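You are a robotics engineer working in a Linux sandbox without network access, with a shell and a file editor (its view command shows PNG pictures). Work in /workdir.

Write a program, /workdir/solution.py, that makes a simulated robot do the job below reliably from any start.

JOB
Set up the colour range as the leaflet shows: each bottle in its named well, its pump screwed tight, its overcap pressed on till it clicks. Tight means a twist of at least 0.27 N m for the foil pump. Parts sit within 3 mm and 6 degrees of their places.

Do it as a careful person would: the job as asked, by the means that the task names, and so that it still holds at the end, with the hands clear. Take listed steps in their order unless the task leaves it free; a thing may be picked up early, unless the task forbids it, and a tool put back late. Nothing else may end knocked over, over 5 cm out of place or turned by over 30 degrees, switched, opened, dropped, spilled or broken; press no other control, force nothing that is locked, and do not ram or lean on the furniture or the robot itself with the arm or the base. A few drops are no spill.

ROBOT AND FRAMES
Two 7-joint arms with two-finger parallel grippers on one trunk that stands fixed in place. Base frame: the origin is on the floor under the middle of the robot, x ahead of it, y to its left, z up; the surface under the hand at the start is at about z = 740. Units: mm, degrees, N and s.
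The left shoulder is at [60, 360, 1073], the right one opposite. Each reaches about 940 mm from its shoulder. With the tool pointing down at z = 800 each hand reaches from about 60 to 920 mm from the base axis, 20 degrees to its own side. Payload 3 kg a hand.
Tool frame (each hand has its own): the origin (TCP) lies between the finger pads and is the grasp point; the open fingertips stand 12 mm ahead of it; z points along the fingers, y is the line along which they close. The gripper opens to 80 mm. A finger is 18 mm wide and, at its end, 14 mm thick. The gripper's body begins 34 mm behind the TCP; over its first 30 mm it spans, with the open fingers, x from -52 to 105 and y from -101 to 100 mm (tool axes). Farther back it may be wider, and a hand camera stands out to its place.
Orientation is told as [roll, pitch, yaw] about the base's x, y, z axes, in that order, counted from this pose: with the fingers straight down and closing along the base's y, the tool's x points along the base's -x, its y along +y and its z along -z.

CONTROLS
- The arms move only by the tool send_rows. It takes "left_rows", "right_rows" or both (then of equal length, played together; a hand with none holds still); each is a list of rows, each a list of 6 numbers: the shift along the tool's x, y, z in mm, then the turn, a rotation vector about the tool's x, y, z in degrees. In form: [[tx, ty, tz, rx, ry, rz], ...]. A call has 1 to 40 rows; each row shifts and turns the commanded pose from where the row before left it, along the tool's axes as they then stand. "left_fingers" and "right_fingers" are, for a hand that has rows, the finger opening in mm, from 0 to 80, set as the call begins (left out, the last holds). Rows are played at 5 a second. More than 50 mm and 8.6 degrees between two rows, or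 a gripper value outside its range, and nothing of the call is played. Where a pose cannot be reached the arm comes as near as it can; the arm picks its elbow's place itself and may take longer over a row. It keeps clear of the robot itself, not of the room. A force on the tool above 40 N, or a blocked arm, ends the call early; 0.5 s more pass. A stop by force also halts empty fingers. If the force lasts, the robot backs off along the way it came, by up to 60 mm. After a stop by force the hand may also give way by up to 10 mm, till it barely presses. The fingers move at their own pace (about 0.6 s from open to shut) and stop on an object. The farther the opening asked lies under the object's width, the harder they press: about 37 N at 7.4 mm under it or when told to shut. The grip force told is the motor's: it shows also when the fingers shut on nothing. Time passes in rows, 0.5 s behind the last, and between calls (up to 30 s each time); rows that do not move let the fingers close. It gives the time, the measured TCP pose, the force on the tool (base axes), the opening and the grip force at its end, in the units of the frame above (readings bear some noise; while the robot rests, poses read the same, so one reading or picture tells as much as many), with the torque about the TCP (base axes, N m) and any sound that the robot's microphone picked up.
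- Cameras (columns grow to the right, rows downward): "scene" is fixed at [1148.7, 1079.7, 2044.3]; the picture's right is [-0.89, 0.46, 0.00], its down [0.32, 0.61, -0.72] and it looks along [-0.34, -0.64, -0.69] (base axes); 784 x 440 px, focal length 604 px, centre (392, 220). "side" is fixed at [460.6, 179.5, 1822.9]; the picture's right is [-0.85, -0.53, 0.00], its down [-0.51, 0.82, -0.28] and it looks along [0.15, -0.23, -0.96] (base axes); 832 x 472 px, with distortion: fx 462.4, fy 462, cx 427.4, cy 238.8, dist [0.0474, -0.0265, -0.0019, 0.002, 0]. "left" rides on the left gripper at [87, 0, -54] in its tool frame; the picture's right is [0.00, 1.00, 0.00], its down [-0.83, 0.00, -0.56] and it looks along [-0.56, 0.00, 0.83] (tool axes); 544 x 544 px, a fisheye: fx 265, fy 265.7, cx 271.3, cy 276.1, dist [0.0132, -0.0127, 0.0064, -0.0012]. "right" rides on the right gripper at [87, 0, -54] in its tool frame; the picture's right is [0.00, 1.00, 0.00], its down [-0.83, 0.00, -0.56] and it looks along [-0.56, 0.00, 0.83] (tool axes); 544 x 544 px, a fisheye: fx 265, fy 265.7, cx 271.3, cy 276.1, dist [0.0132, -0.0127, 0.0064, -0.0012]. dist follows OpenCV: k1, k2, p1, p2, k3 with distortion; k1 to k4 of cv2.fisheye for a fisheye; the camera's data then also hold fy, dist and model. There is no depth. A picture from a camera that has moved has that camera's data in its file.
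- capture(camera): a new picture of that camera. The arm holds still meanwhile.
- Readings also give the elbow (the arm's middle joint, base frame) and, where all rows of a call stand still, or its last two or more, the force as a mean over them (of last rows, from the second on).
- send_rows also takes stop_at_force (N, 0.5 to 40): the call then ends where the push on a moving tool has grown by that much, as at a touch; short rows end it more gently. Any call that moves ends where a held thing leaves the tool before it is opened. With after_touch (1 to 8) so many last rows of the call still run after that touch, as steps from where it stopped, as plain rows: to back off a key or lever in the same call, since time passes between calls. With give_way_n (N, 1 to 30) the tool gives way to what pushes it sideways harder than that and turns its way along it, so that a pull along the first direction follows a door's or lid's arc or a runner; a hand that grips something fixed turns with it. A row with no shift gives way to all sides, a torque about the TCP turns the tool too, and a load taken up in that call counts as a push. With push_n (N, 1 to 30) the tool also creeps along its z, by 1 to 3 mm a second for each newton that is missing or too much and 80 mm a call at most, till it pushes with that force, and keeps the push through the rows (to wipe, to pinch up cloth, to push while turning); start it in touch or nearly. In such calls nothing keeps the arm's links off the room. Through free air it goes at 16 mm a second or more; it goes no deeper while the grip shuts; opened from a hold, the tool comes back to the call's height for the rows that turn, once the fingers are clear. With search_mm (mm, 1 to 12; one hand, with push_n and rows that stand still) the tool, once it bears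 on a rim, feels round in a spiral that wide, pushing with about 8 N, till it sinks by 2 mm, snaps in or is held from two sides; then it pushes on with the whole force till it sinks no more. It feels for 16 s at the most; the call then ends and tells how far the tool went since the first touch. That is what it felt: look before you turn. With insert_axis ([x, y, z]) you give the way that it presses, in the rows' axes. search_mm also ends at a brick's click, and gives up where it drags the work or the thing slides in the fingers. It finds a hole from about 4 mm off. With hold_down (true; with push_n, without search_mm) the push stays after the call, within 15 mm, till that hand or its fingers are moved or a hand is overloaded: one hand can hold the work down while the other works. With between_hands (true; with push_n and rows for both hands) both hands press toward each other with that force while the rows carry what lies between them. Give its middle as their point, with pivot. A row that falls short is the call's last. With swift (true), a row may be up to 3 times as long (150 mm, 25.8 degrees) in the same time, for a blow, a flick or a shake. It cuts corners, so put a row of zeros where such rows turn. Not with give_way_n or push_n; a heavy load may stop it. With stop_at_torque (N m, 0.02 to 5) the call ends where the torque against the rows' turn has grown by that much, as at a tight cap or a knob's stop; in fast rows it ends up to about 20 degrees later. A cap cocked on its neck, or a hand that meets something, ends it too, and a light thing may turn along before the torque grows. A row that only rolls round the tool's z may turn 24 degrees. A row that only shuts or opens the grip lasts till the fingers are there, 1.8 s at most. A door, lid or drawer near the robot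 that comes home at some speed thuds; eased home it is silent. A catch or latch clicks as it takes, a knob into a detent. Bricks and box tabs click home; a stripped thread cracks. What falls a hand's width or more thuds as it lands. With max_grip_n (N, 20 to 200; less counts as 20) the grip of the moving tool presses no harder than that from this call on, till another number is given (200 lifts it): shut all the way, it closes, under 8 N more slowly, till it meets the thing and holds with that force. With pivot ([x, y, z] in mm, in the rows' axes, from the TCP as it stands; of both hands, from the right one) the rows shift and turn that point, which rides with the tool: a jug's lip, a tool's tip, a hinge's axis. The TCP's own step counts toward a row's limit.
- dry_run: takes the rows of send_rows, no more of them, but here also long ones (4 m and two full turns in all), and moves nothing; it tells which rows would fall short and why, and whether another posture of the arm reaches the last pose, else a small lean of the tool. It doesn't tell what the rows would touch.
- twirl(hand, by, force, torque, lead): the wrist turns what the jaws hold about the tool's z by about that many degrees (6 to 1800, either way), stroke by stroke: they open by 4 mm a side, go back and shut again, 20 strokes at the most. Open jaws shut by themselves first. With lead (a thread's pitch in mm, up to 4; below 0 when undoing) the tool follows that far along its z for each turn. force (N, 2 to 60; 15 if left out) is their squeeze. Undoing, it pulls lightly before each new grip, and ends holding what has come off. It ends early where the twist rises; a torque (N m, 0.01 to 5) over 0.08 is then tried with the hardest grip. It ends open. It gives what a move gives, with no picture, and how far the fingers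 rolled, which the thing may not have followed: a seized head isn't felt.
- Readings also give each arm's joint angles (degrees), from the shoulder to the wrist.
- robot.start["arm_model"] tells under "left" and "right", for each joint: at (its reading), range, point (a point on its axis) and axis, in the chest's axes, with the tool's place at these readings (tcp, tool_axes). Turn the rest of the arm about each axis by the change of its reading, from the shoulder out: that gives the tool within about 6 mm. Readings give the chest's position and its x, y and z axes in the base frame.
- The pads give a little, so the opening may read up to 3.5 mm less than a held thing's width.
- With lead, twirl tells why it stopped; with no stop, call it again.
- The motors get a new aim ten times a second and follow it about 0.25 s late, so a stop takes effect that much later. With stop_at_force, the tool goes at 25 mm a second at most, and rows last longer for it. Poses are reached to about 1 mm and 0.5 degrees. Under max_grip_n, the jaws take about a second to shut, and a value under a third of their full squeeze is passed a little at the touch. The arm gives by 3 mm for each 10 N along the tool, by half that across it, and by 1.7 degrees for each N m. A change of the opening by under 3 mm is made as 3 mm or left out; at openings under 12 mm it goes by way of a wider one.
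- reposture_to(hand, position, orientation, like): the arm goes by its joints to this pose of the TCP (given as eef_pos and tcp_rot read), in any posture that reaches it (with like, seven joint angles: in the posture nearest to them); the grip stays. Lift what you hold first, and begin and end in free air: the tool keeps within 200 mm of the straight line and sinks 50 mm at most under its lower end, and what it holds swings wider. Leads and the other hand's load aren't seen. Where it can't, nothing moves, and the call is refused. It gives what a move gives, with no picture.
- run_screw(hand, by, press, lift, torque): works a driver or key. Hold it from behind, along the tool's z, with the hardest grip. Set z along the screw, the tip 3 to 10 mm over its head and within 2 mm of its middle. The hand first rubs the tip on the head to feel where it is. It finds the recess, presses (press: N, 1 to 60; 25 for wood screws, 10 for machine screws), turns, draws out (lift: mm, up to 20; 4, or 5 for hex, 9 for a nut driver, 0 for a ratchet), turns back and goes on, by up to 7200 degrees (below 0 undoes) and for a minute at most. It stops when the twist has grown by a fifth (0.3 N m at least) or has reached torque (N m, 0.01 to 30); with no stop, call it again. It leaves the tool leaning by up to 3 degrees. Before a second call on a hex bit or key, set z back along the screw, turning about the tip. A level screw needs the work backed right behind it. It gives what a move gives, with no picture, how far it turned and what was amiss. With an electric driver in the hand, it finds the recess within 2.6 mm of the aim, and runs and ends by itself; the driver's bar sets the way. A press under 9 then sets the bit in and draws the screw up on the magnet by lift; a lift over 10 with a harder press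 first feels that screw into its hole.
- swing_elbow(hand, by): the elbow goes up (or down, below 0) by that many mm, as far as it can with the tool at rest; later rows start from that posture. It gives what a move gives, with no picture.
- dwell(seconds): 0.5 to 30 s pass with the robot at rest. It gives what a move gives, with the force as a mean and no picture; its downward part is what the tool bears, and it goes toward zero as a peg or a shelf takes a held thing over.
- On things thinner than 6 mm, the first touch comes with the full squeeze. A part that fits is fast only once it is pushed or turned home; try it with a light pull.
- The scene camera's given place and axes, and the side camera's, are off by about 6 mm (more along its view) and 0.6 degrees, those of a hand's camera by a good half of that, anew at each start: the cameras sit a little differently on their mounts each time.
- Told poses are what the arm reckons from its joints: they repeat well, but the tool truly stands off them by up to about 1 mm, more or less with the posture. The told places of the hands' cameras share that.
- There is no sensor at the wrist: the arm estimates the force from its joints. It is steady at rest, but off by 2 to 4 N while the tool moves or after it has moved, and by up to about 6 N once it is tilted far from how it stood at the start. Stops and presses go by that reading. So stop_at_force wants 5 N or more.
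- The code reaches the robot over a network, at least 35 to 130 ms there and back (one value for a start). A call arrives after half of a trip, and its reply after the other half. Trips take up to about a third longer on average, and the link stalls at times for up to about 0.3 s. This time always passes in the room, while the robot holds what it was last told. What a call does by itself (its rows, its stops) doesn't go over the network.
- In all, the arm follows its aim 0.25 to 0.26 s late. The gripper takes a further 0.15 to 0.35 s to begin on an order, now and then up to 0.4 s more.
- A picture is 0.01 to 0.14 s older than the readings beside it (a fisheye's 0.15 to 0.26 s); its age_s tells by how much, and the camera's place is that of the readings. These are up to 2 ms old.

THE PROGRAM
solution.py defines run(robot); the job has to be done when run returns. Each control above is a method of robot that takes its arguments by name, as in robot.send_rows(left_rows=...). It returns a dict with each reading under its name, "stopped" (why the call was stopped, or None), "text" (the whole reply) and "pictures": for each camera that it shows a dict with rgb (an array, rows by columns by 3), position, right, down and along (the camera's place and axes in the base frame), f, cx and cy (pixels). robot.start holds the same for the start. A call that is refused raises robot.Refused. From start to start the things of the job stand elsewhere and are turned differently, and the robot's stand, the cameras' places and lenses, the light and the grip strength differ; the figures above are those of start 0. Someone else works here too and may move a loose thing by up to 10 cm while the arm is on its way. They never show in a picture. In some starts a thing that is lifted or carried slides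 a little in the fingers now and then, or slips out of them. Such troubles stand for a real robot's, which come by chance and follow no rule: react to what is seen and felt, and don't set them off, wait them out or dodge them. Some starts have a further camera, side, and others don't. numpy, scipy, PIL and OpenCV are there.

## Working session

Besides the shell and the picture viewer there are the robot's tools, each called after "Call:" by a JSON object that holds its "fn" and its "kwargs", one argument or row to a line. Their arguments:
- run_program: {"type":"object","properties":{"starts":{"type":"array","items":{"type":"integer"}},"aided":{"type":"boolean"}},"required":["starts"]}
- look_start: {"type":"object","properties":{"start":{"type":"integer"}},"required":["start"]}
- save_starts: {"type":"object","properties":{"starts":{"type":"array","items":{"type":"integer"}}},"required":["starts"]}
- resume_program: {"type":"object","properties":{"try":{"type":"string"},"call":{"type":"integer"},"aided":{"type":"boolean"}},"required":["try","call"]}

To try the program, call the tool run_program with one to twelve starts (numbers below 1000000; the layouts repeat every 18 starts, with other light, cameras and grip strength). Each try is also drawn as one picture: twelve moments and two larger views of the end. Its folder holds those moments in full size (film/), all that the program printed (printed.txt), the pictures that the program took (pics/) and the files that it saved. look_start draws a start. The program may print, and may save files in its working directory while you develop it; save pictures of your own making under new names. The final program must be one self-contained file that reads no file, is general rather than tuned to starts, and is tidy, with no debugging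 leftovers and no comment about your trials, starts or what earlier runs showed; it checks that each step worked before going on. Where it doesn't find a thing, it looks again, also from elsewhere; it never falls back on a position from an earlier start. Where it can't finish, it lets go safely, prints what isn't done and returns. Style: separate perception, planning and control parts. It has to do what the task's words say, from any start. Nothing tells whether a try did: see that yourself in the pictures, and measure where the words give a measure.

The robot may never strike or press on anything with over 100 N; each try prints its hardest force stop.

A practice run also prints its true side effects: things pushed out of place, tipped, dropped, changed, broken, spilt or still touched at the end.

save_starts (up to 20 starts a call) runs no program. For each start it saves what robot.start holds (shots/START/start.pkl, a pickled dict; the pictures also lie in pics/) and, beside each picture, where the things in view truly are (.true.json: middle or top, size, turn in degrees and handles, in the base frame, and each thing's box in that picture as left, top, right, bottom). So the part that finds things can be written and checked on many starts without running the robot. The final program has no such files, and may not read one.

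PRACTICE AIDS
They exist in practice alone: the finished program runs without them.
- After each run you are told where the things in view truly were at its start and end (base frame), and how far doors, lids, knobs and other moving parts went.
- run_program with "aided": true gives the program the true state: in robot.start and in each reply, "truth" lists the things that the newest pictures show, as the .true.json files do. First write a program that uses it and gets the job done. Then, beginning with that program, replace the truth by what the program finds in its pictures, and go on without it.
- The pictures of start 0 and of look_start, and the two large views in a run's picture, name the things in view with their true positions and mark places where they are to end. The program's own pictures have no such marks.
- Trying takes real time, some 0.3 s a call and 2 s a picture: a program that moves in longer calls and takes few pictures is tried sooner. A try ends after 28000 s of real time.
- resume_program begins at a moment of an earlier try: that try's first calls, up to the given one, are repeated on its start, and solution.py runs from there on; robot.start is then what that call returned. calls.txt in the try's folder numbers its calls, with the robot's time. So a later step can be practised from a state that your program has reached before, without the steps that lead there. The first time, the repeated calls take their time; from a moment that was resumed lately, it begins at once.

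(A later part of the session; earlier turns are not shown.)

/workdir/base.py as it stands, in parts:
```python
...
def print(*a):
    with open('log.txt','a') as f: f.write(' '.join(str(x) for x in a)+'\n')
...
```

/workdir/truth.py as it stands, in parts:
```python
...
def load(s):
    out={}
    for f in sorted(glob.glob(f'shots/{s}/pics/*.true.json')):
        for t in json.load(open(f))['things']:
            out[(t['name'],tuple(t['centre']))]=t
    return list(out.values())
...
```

```bash
cd /workdir && cat lay.py truth.py mont.py; cat shots/0/pics/000_scene.true.json | head -80; ls shots/0 shots/0/pics sv/0
```

```text
from cam import *
def layout(s):
    T=json.load(open(f'sv/{s}/truth.json')); P=[t for t in T if t['name']=='foil pump']; rx,ry,_=P[0]['centre']
    return np.array([rx+117.3,ry+196.5,0]),[t for t in T if t['name']=='display bottle'],[t for t in T if t['name']=='pump overcap']
if __name__=='__main__':
  ims=[]
  for s in range(18):
    O,B,C=layout(s)
    print(s,O[:2],'B',[(int(b['centre'][0]-O[0]),int(b['centre'][1]-O[1]))+(('L',int(b['yaw'])) if b['tilt']>45 else ()) for b in B],'C',[(int(b['centre'][0]-O[0]),int(b['centre'][1]-O[1])) for b in C])
    c=Cam(loadpic(f'sv/{s}/L4.pkl')); 
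    o=c.ortho(O[0]-260,O[0]+420,O[1]-560,O[1]+660,742,res=3.0)
    for y in range(-500,700,100): cv2.line(o,(int((660-y)/3),88),(int((660-y)/3),92),(255,0,0))
    cv2.putText(o,str(s),(5,20),0,0.7,(255,255,0),2); ims.append(o)
  ims+=[ims[0]*0]*2
  Image.fromarray(np.vstack([np.hstack(ims[i:i+4]) for i in range(0,20,4)])).save('v/a.png')
import json,glob,sys,pickle
def load(s):
    out={}
    for f in sorted(glob.glob(f'shots/{s}/pics/*.true.json')):
        for t in json.load(open(f))['things']:
            out[(t['name'],tuple(t['centre']))]=t
    return list(out.values())
if __name__=='__main__':
  for s in sys.argv[1:]:
    d=pickle.load(open(f'shots/{s}/start.pkl','rb'))
    print('== start',s,list(d['pictures']),d['left_eef_pos'],d['right_eef_pos'],d['chest position'], d['pictures']['scene']['position'])
    for t in sorted(load(s),key=lambda t:t['name']):
        print('  ',t['name'],t['centre'],t.get('size'),t.get('yaw'),t.get('tilt'),t.get('foot_top_z'))
import sys
from PIL import Image
def mont(files,out,cols=3,scale=1.0,crop=None):
    ims=[Image.open(f).convert('RGB') for f in files]
    if crop: ims=[i.crop(crop) for i in ims]
    if scale!=1: ims=[i.resize((int(i.width*scale),int(i.height*scale)),Image.BICUBIC) for i in ims]
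    W=max(i.width for i in ims);H=max(i.height for i in ims)
    o=Image.new('RGB',(W*min(cols,len(ims)),H*((len(ims)+cols-1)//cols)))
    for k,i in enumerate(ims): o.paste(i,((k%cols)*W,(k//cols)*H))
    o.save(out)
if __name__=='__main__':
    import argparse
    a=argparse.ArgumentParser();a.add_argument('f',nargs='+');a.add_argument('-o',default='v/a.png');a.add_argument('-c',type=int,default=3);a.add_argument('-s',type=float,default=1);a.add_argument('-k',default=None)
    a=a.parse_args(); mont(a.f,a.o,a.c,a.s,tuple(map(int,a.k.split(','))) if a.k else None)
{"time_s": 0.0, "things": [{"name": "display bottle", "centre": [633.0, -92.0, 812.0], "size": [38.0, 38.0, 125.0], "yaw": -48.0, "tilt": 0, "foot_top_z": [750.0, 875.0], "box": [355, 208, 369, 245]}, {"name": "display bottle", "centre": [827.0, 231.0, 812.0], "size": [38.0, 38.0, 125.0], "yaw": 168.0, "tilt": 0, "foot_top_z": [750.0, 875.0], "box": [340, 312, 357, 351]}, {"name": "display bottle", "centre": [614.0, 64.0, 812.0], "size": [38.0, 38.0, 125.0], "yaw": 41.0, "tilt": 0, "foot_top_z": [750.0, 875.0], "box": [386, 239, 399, 277]}, {"name": "display bottle", "centre": [628.0, 195.0, 812.0], "size": [38.0, 38.0, 125.0], "yaw": -173.0, "tilt": 0, "foot_top_z": [750.0, 875.0], "box": [404, 273, 419, 311]}, {"name": "display bottle", "centre": [726.0, 289.0, 812.0], "size": [38.0, 38.0, 125.0], "yaw": -144.0, "tilt": 0, "foot_top_z": [750.0, 875.0], "box": [388, 314, 403, 352]}, {"name": "foil pump", "centre": [637.0, -226.0, 829.0], "size": [27.0, 27.0, 132.0], "yaw": -90.0, "tilt": 0, "foot_top_z": [763.0, 895.0], "box": [336, 178, 345, 189]}, {"name": "pump overcap", "centre": [547.0, 181.0, 761.0], "size": [23.0, 23.0, 28.0], "yaw": 178.0, "tilt": 89, "foot_top_z": [750.0, 773.0]}, {"name": "foil pump",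 "centre": [637.0, -276.0, 829.0], "size": [27.0, 27.0, 132.0], "yaw": -90.0, "tilt": 0, "foot_top_z": [763.0, 895.0], "box": [329, 170, 338, 180]}, {"name": "pump overcap", "centre": [671.0, 78.0, 761.0], "size": [23.0, 23.0, 28.0], "yaw": -53.0, "tilt": 90, "foot_top_z": [750.0, 773.0]}, {"name": "foil pump", "centre": [637.0, -326.0, 829.0], "size": [27.0, 27.0, 132.0], "yaw": -90.0, "tilt": 0, "foot_top_z": [763.0, 895.0], "box": [322, 160, 331, 186]}, {"name": "pump overcap", "centre": [742.0, 345.0, 761.0], "size": [23.0, 23.0, 28.0], "yaw": -96.0, "tilt": 90, "foot_top_z": [750.0, 773.0], "box": [394, 356, 406, 370]}, {"name": "foil pump", "centre": [637.0, -376.0, 829.0], "size": [27.0, 27.0, 132.0], "yaw": -90.0, "tilt": 0, "foot_top_z": [763.0, 895.0], "box": [316, 151, 325, 183]}, {"name": "pump overcap", "centre": [616.0, -27.0, 761.0], "size": [23.0, 23.0, 28.0], "yaw": -142.0, "tilt": 90, "foot_top_z": [750.0, 773.0]}, {"name": "foil pump", "centre": [637.0, -426.0, 829.0], "size": [27.0, 27.0, 132.0], "yaw": -90.0, "tilt": 0, "foot_top_z": [763.0, 895.0], "box": [310, 143, 318, 176]}, {"name": "pump overcap", "centre": [788.0, 163.0, 761.0], "size": [23.0, 23.0, 28.0], "yaw": -150.0, "tilt": 90, "foot_top_z": [750.0, 773.0]}, {"name": "second foil pump head", "centre": [637.0, -276.0, 901.0], "handles": [[637.0, -276.0, 909.0]], "moves": "slides", "axis": [0.0, 0.0, -1.0], "now": -0.0, "shut_open": [0.0, 5.0], "box": [330, 165, 336, 172]}]}shots/0:
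pics
start.pkl

shots/0/pics:
000_left.json
000_left.png
000_left.true.json
000_right.json
000_right.png
000_right.true.json
000_scene.json
000_scene.png
000_scene.true.json
000_side.json
000_side.png
000_side.true.json

sv/0:
L0.pkl
L0.png
L1.pkl
L1.png
L2.pkl
L2.png
L3.pkl
L3.png
L4.pkl
L4.png
L5.pkl
L5.png
L6.pkl
L6.png
L7.pkl
L7.png
L8.pkl
L8.png
R0.pkl
R0.png
R1.pkl
R1.png
R2.pkl
R2.png
R3.pkl
R3.png
calls.txt
film
film.png
pics
printed.txt
solution.py
truth.json
truth_end.json
```

View /workdir/start0/pics/000_scene.png

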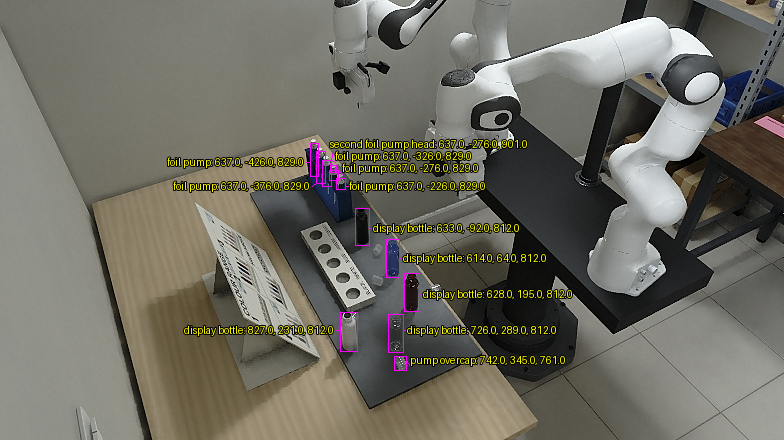

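```bash
cd /workdir && python mont.py sv/0/L0.png sv/0/L1.png sv/0/L2.png sv/0/L3.png sv/0/L4.png sv/0/L5.png -o v/a.png -c 3 && cat sv/0/solution.py | tail -30 && python lay.py | head -20 && cp v/a.png v/lay.png && python mont.py sv/0/L0.png sv/0/L1.png sv/0/L2.png sv/0/L3.png sv/0/L4.png sv/0/L5.png -o v/a.png -c 3
```

```text
    def move(s,h,p=None,R=None,fingers=None,step=45.,ang=8.,tag='',**kw):
        p0,Ra=s.pose(h)
        p=p0 if p is None else np.array(p,float)
        R=Ra if R is None else (rpy2R(R) if np.ndim(R)==1 else R)
        rows=rows_between(p0,Ra,p,R,step,ang)
        while rows:
            a={h+'_rows':rows[:40],**kw}
            if fingers is not None: a[h+'_fingers']=fingers
            s.last=s.r.send_rows(**a); rows=rows[40:]
            if s.last['stopped']: break
        s.show(h,tag)
        return s.last
    def snap(s,cam,name):
        r=s.r.capture(camera=cam); p=r['pictures'][cam]
        Image.fromarray(p['rgb']).save(name+'.png'); pickle.dump(p,open(name+'.pkl','wb'))
        return p
def run(robot):
    b=Bot(robot)
    T=robot.start['truth']; json.dump(T,open('truth.json','w'))
    rx=[t['centre'][0] for t in T if t['name']=='foil pump'][0]
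    ry=max(t['centre'][1] for t in T if t['name']=='foil pump')
    b.move('right',[450,-450,1100],[0,0,0])
    b.move('left',[rx-60,0,1060],[0,0,0]);
    for i,(x,y) in enumerate([(-60,0),(-60,150),(-60,300),(-60,450),(100,450),(100,300),(100,150),(80,0)]):
        b.move('left',[rx+x,y,1040],[0,0,0]); b.snap('left',f'L{i}')
    b.move('left',[rx+40,0,960],[0,0,0]); b.snap('left',f'L8')
    b.move('left',[450,400,1100],[0,0,0])
    for i,(x,y) in enumerate([(-40,ry-150),(-40,-120),(80,-80),(80,ry-80)]):
        b.move('right',[rx+x,y,1040],[0,0,0]); b.snap('right',f'R{i}')
    json.dump(b.last['truth'],open('truth_end.json','w'))
0 [754.3 -29.5] B [(-121, -62), (72, 260), (-140, 93), (-126, 224), (-28, 318)] C [(-207, 210), (-83, 107), (-12, 374), (-138, 2), (33, 192)]
1 [ 754.3 -129.5] B [(-169, 72), (102, 332), (-3, 220), (82, 56), (-75, 513, 'L', -179)] C [(-111, 167), (-6, 336), (-189, 289), (-152, 472), (70, 236)]
2 [754.3 -29.5] B [(56, 238), (73, 425), (-194, 96), (-41, 329), (-194, 429)] C [(-119, 163), (29, 298), (70, 154), (-134, 264), (-207, 273)]
3 [ 604.3 -129.5] B [(-89, -107), (-201, 372), (-205, 246), (-156, 170), (39, 428)] C [(-5, 196), (-133, 48), (-86, -3), (-104, 240), (-179, 46)]
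4 [654.3 -29.5] B [(-129, 32), (-90, 502, 'L', 0), (-162, 121), (-88, 147), (-197, 223)] C [(-181, 312), (0, 390), (-92, 83), (-48, 218), (-89, 398)]
5 [704.3 -29.5] B [(-165, -47), (7, 255), (-111, 56), (170, 327, 'L', 86), (5, 345)] C [(-113, 394), (-198, 273), (-62, 275), (-196, 174), (-13, 431)]
6 [704.3 -79.5] B [(103, 299), (-193, 386), (-16, 323), (-135, 320), (85, 156)] C [(-82, 351), (-190, 250), (-46, 261), (-116, 76), (-88, -14)]
7 [604.3 -29.5] B [(-126, 160), (94, 375), (-100, 305), (-123, 97), (-57, 426)] C [(-179, 116), (86, 164), (40, 226), (-157, 38), (-130, -87)]
8 [604.3  20.5] B [(-144, 167), (84, 317), (64, 213), (-153, 436), (-104, 73)] C [(-171, 243), (-15, 329), (-120, -23), (76, 158), (69, -5)]
9 [ 654.3 -129.5] B [(-176, 420), (-100, 55), (-166, 319), (12, 368), (-96, 290)] C [(61, 181), (-165, 77), (-10, 288), (-136, -73), (-122, 218)]
10 [654.3 -79.5] B [(-105, 164), (0, 372), (43, 262), (67, 125), (40, 503, 'L', -10)] C [(40, 212), (-190, 204), (-149, 35), (-151, 248), (-88, -91)]
11 [604.3 -29.5] B [(72, 168), (-116, -24), (-145, 501, 'L', 180), (86, 389), (14, 398)] C [(-48, 297), (-173, 340), (-9, 270), (-192, 202), (-196, -67)]
12 [654.3 -29.5] B [(-170, 258), (93, 392), (-142, 107), (-179, 424), (-103, 438)] C [(-203, 161), (26, 342), (31, 385), (-152, -51), (-128, 184)]
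13 [ 604.3 -129.5] B [(17, 371), (-71, 387), (73, 86), (80, 329), (-65, 328)] C [(-130, 417), (84, 280), (-184, 177), (-22, 230), (-121, 129)]
14 [604.3 -29.5] B [(-88, 127), (-129, 422), (-174, 20), (-32, 245), (171, 289, 'L', 98)] C [(-179, 435), (-192, 338), (-170, 115), (79, 348), (66, 61)]
15 [704.3 -29.5] B [(-127, 212), (101, 326), (-86, 58), (-71, 393), (-174, 102)] C [(-203, 195), (-131, 395), (-201, 293), (-188, -105), (-195, 401)]
16 [654.3 -29.5] B [(-109, -23), (-167, 274), (-138, 54), (-33, 395), (169, 382, 'L', -90)] C [(26, 192), (195, 262), (53, 386), (-133, 109), (-195, 430)]
17 [ 554.3 -129.5] B [(-89, 212), (100, 314), (32, 331), (78, 126), (-23, 257)] C [(58, 412), (-120, 51), (49, 238), (-191, 347), (-102, -24)]
```

View /workdir/v/a.png

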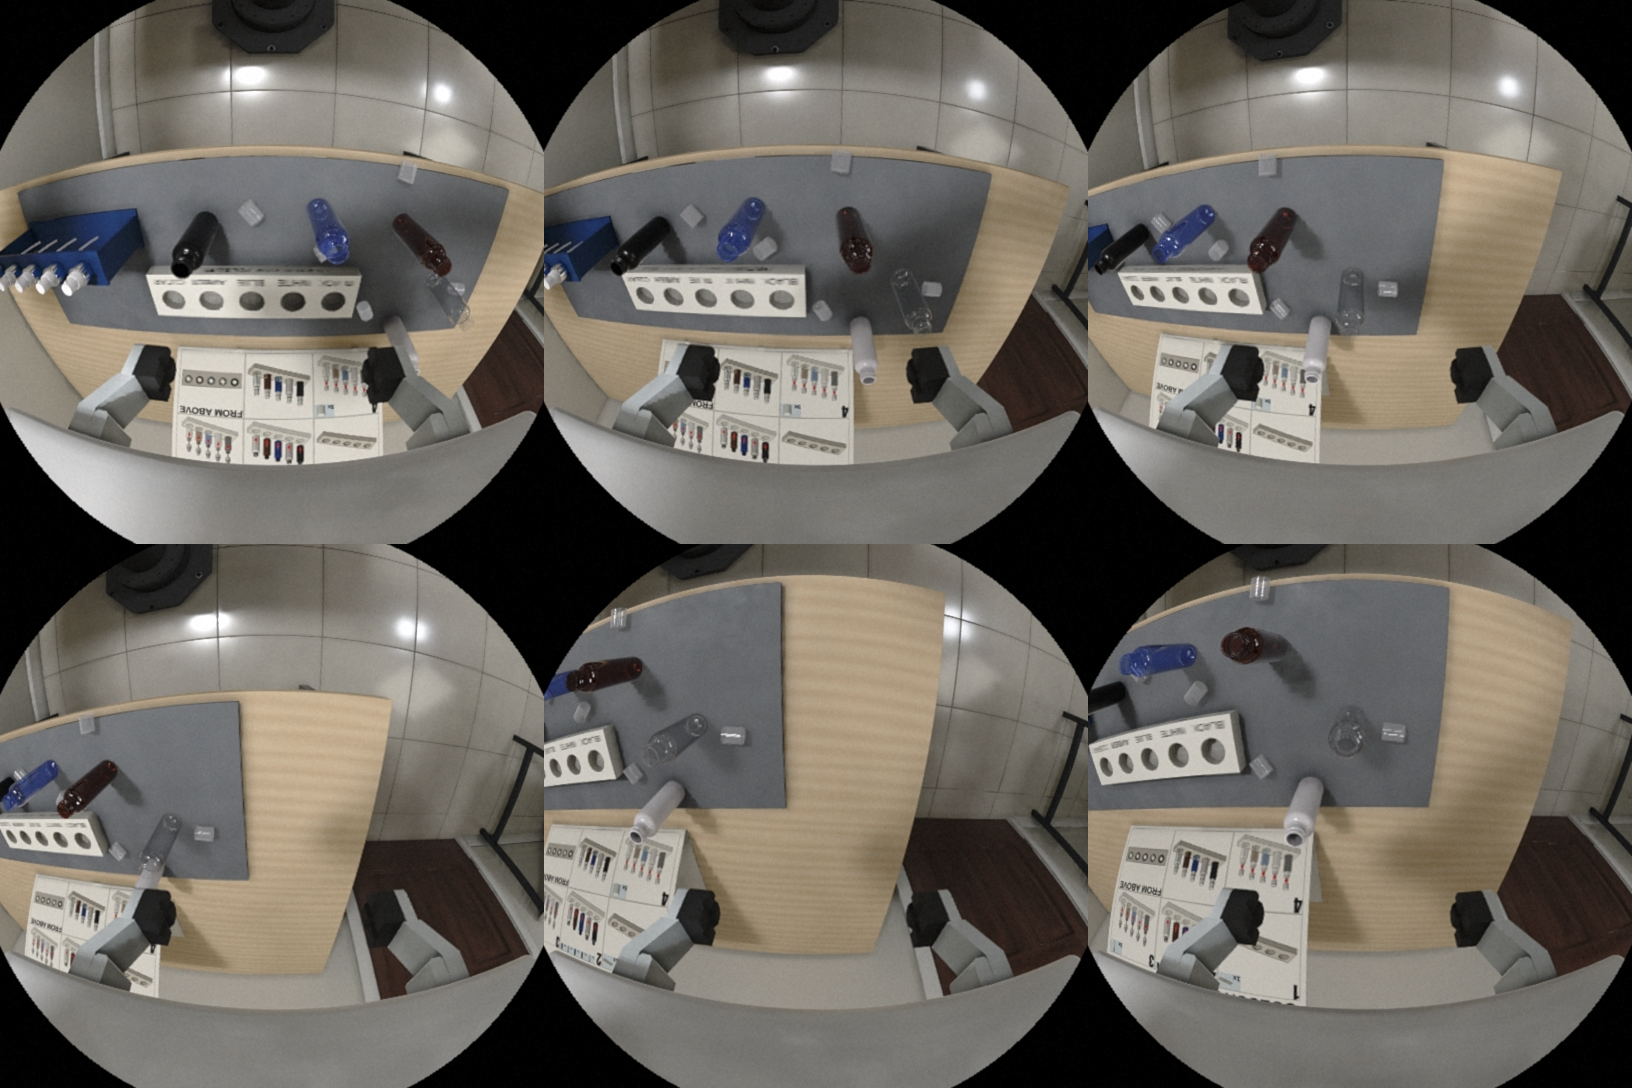

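View /workdir/v/lay.png

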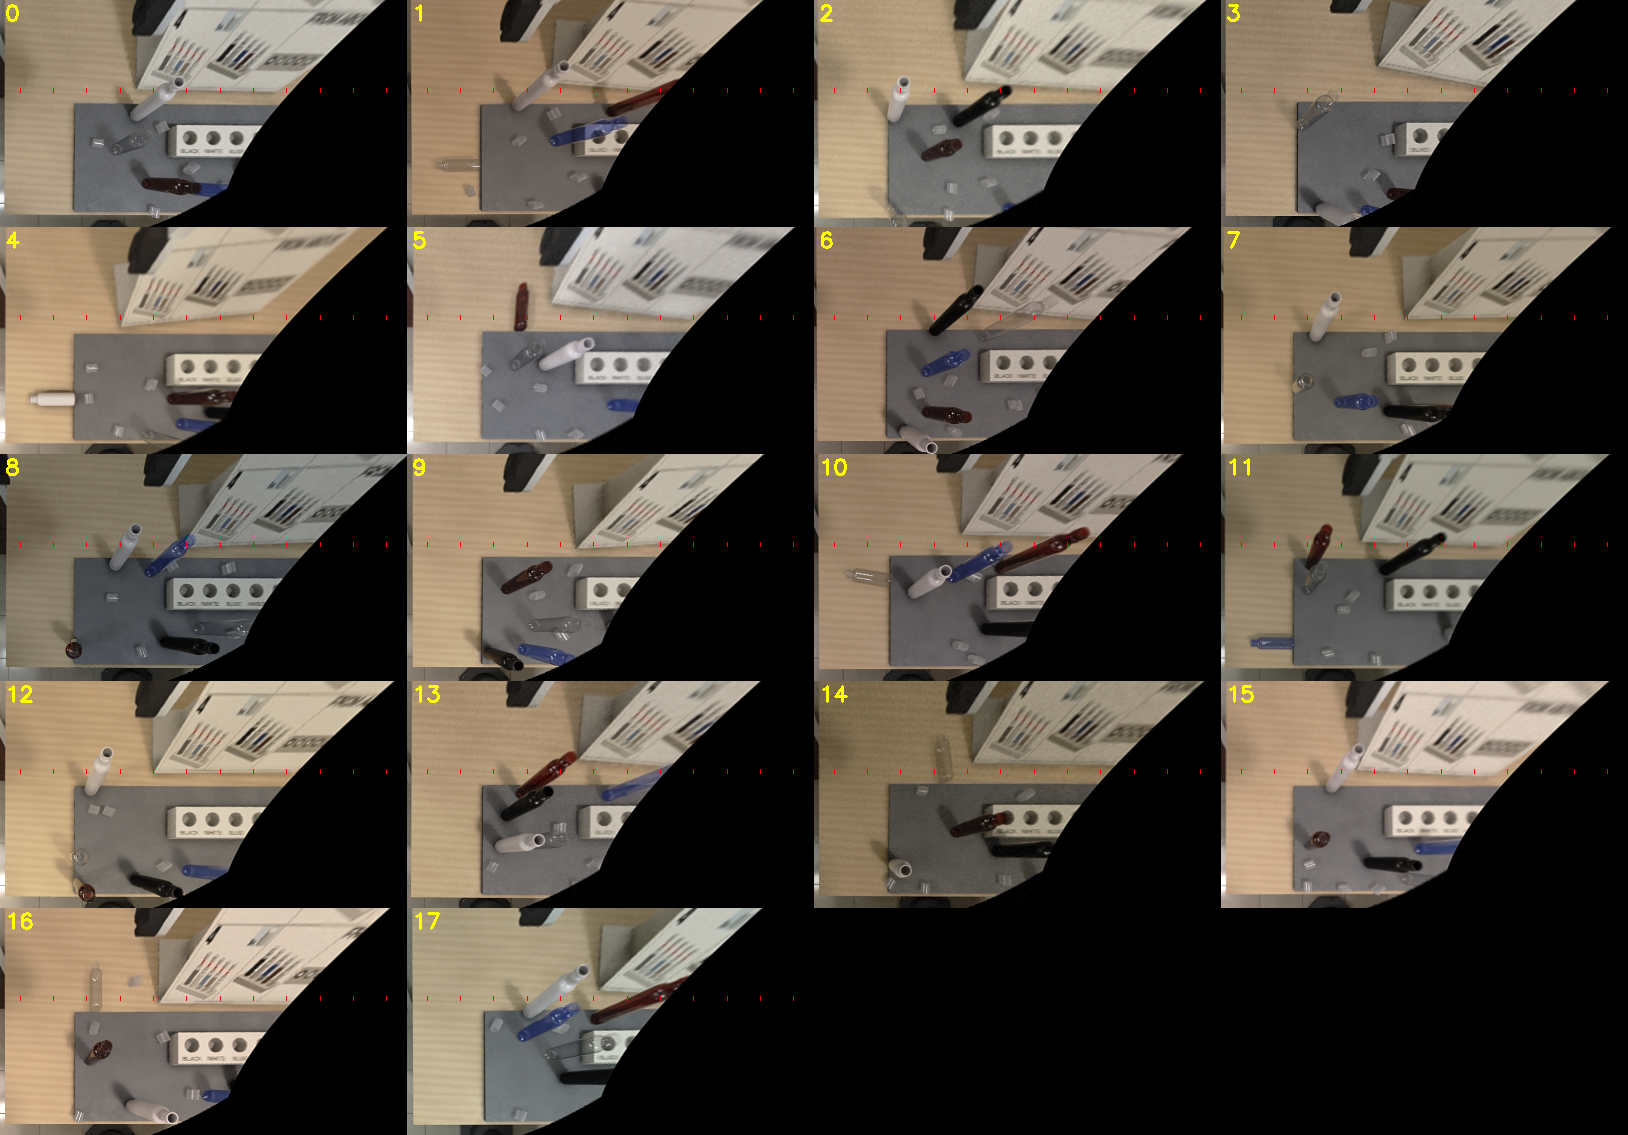

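```bash
cd /workdir && python - <<'E'
import pickle,glob,numpy as np
np.set_printoptions(precision=0,suppress=True,linewidth=200)
for f in sorted(glob.glob('runs/005_start7/*.pkl'))+sorted(glob.glob('runs/016_start7/*.pkl'))+sorted(glob.glob('runs/017_start7/*.pkl')):
    p=pickle.load(open(f,'rb')); r=p.get('reading')
    if not r: continue
    for h in ('left','right'):
        if np.linalg.norm(np.array(r[h+'_eef_pos'])-p['position'])<110: print(f[5:],h[0],np.array(r[h+'_eef_pos']),np.array(r[h+'_tcp_rot']),np.array(r[h+'_joint angles']),np.array(r[h+'_elbow']))
d=pickle.load(open('shots/0/start.pkl','rb')); print(d.keys()); print(d['arm_model']['left'])
for s in range(18):
    d=pickle.load(open(f'shots/{s}/start.pkl','rb')); print(s,np.array(d['left_eef_pos']),np.array(d['right_eef_pos']),np.array(d['left_tcp_rot']),np.array(d['chest position']),list(d['pictures']))
E
tail -25 ex3.py
```

```text
005_start7/left0.pkl l [ 537.   32. 1028.] [0. 0. 0.] [ 18.   8.  17. 115.  -3.  57.  36.] [ 169.  299. 1375.]
005_start7/left1.pkl l [537.  32. 948.] [0. 0. 0.] [ 19.  14.  16. 120.  -6.  46.  38.] [ 200.  288. 1359.]
005_start7/left2.pkl l [617.  -8. 947.] [-0. 20. -0.] [19. 40. 16. 78.  0. 80. 33.] [ 302.  254. 1264.]
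005_start7/left3.pkl l [567. -28. 948.] [  0.   0. -70.] [ 13.  26.  27. 106. -14.  52. -24.] [ 249.  278. 1327.]
005_start7/left4.pkl l [567.  32. 998.] [  0.   0. -70.] [  7.  15.  28. 112.  -9.  55. -31.] [ 209.  303. 1358.]
005_start7/left5.pkl l [577.  -8. 948.] [ 0. -0. 70.] [ 28.  23.   8. 107.  -4.  51. 108.] [ 228.  257. 1333.]
005_start7/left6.pkl l [557.  12. 948.] [-25.   0.   0.] [ -1.  17.  34. 123.  23.  31.  12.] [ 221.  317. 1354.]
005_start7/left7.pkl l [ 558.   52. 1028.] [ -0. -15.   0.] [ 10.   4.  24. 125. -15.  40.  44.] [ 150.  311. 1383.]
005_start7/right0.pkl r [ 537.  -88. 1028.] [0. 0. 0.] [ 12.   3.  17. 122.  -1.  56.  30.] [ 148. -315. 1384.]
005_start7/right1.pkl r [538. -88. 948.] [0. 0. 0.] [ 13.  10.  17. 126.  -4.  45.  32.] [ 184. -307. 1371.]
005_start7/right2.pkl r [618. -49. 948.] [ 0. 20.  0.] [14. 35. 17. 86.  0. 78. 29.] [ 293. -280. 1288.]
005_start7/right3.pkl r [568. -28. 948.] [-0. -0. 70.] [  8.  20.  27. 113. -12.  49. -29.] [ 231. -299. 1344.]
005_start7/right4.pkl r [568. -89. 998.] [-0. -0. 70.] [  2.  10.  27. 118.  -6.  53. -38.] [ 187. -318. 1371.]
005_start7/right5.pkl r [578. -48. 948.] [  0.  -0. -70.] [ 21.  18.  11. 114.  -5.  48. 104.] [ 218. -284. 1348.]
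005_start7/right6.pkl r [558. -69. 948.] [25.  0. -0.] [ -3.  12.  30. 128.  30.  34.   2.] [ 200. -325. 1366.]
005_start7/right7.pkl r [ 558. -109. 1028.] [  0. -15.   0.] [  3.  -1.  25. 131. -10.  37.  35.] [ 126. -322. 1390.]
016_start7/c0.pkl l [645. 198. 800.] [ 0.  0. 95.] [ 17.  34.  -1. 114.   2.  32. 109.] [ 295.  291. 1289.]
016_start7/c1.pkl l [644. 198. 764.] [ 0.  0. 95.] [ 20.  39.  -4. 113.   5.  29. 107.] [ 308.  277. 1268.]
016_start7/c2.pkl l [ 645.  198. 1000.] [ 0.  0. 95.] [ 22.  14.  -7. 111.   2.  55. 109.] [ 209.  311. 1360.]
016_start7/c3.pkl l [606. 102. 935.] [164. -90. 106.] [ -20.   35.   28.  118.   85.   75. -150.] [ 301.  405. 1289.]
016_start7/c4.pkl l [606. 102. 903.] [163. -90. 107.] [ -19.   40.   27.  116.   84.   74. -152.] [ 317.  408. 1269.]
016_start7/c5.pkl l [606. 102. 903.] [164. -90. 106.] [ -19.   40.   27.  116.   84.   74. -152.] [ 317.  408. 1269.]
016_start7/c6.pkl l [606. 101. 945.] [165. -90. 105.] [ -20.   34.   28.  118.   86.   75. -149.] [ 296.  404. 1294.]
016_start7/c7.pkl l [606. 101. 925.] [166. -90. 104.] [ -20.   37.   28.  117.   85.   74. -150.] [ 306.  406. 1282.]
016_start7/c8.pkl l [606. 101. 923.] [124. -90. 146.] [ -19.   37.   28.  117.   85.   74. -150.] [ 308.  406. 1280.]
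016_start7/c9.pkl l [606. 101. 961.] [-51. -90. -39.] [ -20.   32.   29.  119.   86.   75. -147.] [ 287.  402. 1304.]
017_start7/d0.pkl l [ 500.  200. 1100.] [ -0.  -0. 120.] [-79. -80.  62. 124.  65. 106.  91.] [  72.   47. 1167.]
017_start7/d1.pkl l [ 500.  200. 1100.] [   0.   -0. -170.] [  14.  -15.    5.  131.    2.   64. -151.] [  56.  353. 1400.]
017_start7/d2.pkl l [ 500.  200. 1100.] [ 58. -90. -58.] [ -33.  -49.   62.  155. -150.   28. -164.] [ -80.  182. 1309.]
017_start7/d3.pkl l [ 500.  200. 1100.] [ 58. -90. -58.] [ -33.  -49.   62.  155. -150.   28. -164.] [ -80.  182. 1309.]
017_start7/d4.pkl l [ 700.  350. 1101.] [  0. -30. -60.] [ 13.   9. -20. 108.  37.  56. -85.] [ 190.  357. 1372.]
017_start7/d5.pkl r [ 430. -150. 1020.] [  0.   0. -90.] [ 10. -18.  20. 146.   8.  52. 114.] [  29. -337. 1397.]
017_start7/d6.pkl r [ 520. -250. 1050.] [ 0.  0. 90.] [ 23. -12.  -9. 135.  -2.  57. -75.] [  81. -365. 1399.]
017_start7/d7.pkl r [ 560. -379.  999.] [ -0.   0. 180.] [  22.   -3.  -24.  133.   -1.   50. -181.] [ 126. -370. 1393.]
017_start7/d8.pkl r [ 600. -400. 1099.] [  0. -50. -40.] [-12. -14.  10. 140. -69.  28.  95.] [  68. -348. 1399.]
017_start7/d9.pkl r [ 649. -300. 1099.] [ -0. -50.  30.] [ 86. -30. -84. 139. -26.   2. -13.] [ 132. -513. 1353.]
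dict_keys(['stopped', 'text', 'time', 'left_eef_pos', 'left_tcp_rot', 'left_ft_force', 'left_torque', 'left_width', 'left_grip_force', 'left_joint angles', 'left_elbow', 'right_eef_pos', 'right_tcp_rot', 'right_ft_force', 'right_torque', 'right_width', 'right_grip_force', 'right_joint angles', 'right_elbow', 'chest position', 'chest axes', 'pictures', 'arm_model'])
{'at': [17.4, -12.06, 6.18, 125.53, 1.42, 66.45, 22.86], 'range': [[-164.0, 164.0], [-99.0, 99.0], [-164.0, 164.0], [6.0, 174.0], [-164.0, 164.0], [-33.0, 179.0], [-209.0, 119.0]], 'point': [[60.0, 360.0, 0.0], [60.0, 360.0, 0.0], [-3.0, 379.7, 309.0], [70.9, 347.3, 326.2], [424.8, 195.7, 248.4], [424.8, 195.7, 248.4], [505.9, 161.5, 141.4]], 'axis': [[0.0, 0.0, -1.0], [0.299, 0.9543, 0.0], [0.1993, -0.0625, -0.9779], [0.3977, 0.9173, 0.0225], [-0.8447, 0.3564, 0.3994], [0.3887, 0.9214, -0.0002], [-0.0001, 0.0003, 1.0]], 'slides': [False, False, False, False, False, False, False], 'tcp': [505.9, 161.5, 41.4], 'tool_axes': [[-1.0, 0.0002, -0.0001], [0.0002, 1.0, -0.0003], [0.0001, -0.0003, -1.0]]}
0 [ 506.  162. 1114.] [ 561. -256. 1139.] [0. 0. 0.] [   0.    0. 1073.] ['scene', 'right', 'left', 'side']
1 [ 587.  201. 1116.] [ 508. -244. 1122.] [0. 0. 0.] [   0.   -0. 1073.] ['scene', 'right', 'left', 'side']
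2 [ 462.  239. 1131.] [ 599. -178. 1066.] [0. 0. 0.] [  -0.   -0. 1073.] ['scene', 'right', 'left', 'side']
3 [ 407.   54. 1049.] [ 557. -377. 1138.] [0. 0. 0.] [  -0.    0. 1073.] ['scene', 'right', 'left', 'side']
4 [ 572.  265. 1086.] [ 503. -158. 1100.] [0. 0. 0.] [   0.   -0. 1073.] ['scene', 'right', 'left', 'side']
5 [ 492.  229. 1136.] [ 515. -183. 1082.] [ 0. -0.  0.] [  -0.   -0. 1073.] ['scene', 'right', 'left', 'side']
6 [ 528.  307. 1083.] [ 529. -140. 1066.] [0. 0. 0.] [  -0.    0. 1073.] ['scene', 'right', 'left', 'side']
7 [ 571.  282. 1067.] [ 632. -282. 1108.] [0. 0. 0.] [   0.   -0. 1073.] ['scene', 'right', 'left', 'side']
8 [ 441.  403. 1052.] [ 642. -132. 1062.] [ 0.  0. -0.] [  -0.    0. 1073.] ['scene', 'right', 'left', 'side']
9 [ 626.  260. 1050.] [ 455. -239. 1118.] [0. 0. 0.] [  -0.   -0. 1073.] ['scene', 'right', 'left', 'side']
10 [ 488.  194. 1122.] [ 499. -194. 1091.] [0. 0. 0.] [  -0.    0. 1073.] ['scene', 'right', 'left', 'side']
11 [ 597.  316. 1093.] [ 559. -132. 1123.] [0. 0. 0.] [   0.    0. 1073.] ['scene', 'right', 'left', 'side']
12 [ 538.  325. 1130.] [ 544. -157. 1049.] [0. 0. 0.] [  -0.   -0. 1073.] ['scene', 'right', 'left', 'side']
13 [ 577.  356. 1038.] [ 512. -143. 1120.] [0. 0. 0.] [   0.   -0. 1073.] ['scene', 'right', 'left', 'side']
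14 [ 561.  399. 1137.] [ 540. -145. 1077.] [0. 0. 0.] [  -0.   -0. 1073.] ['scene', 'right', 'left', 'side']
15 [ 570.  259. 1089.] [ 589. -141. 1056.] [ 0.  0. -0.] [  -0.    0. 1073.] ['scene', 'right', 'left', 'side']
16 [ 502.  191. 1057.] [ 584. -267. 1138.] [0. 0. 0.] [  -0.    0. 1073.] ['scene', 'right', 'left', 'side']
17 [ 573.  247. 1086.] [ 558. -286. 1123.] [0. 0. 0.] [   0.   -0. 1073.] ['scene', 'right', 'left', 'side']
def run(robot):
    b=Bot(robot)
    T=robot.start['truth']; json.dump(T,open('truth.json','w'))
    rx=[t['centre'][0] for t in T if t['name']=='foil pump'][0]
    ry=max(t['centre'][1] for t in T if t['name']=='foil pump')
    c=np.array([rx+110,ry+198,778.])
    b.move('right',[450,-450,1100],[0,0,0])
    for h,sg in (('left',1),('right',-1)):
        for i,(d,r) in enumerate([((-60,60,250),(0,0,0)),((-60,60,170),(0,0,0)),((20,20,170),(0,20,0)),((-30,0,170),(0,0,-70)),((-30,60,220),(0,0,-70)),((-20,20,170),(0,0,70)),((-40,40,170),(-25,0,0)),((-40,80,250),(0,-15,0))]):
            b.move(h,c+np.array(d)*[1,sg,1],np.array(r)*[sg,1,sg]); 
            if i<3:
                for k in range(3): b.call(h,'dwell',seconds=0.5)
            else: b.call(h,'dwell',seconds=0.5)
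            b.snap(h,f'{h}{i}')
        b.move(h,[450,sg*400,1100],[0,0,0])
```

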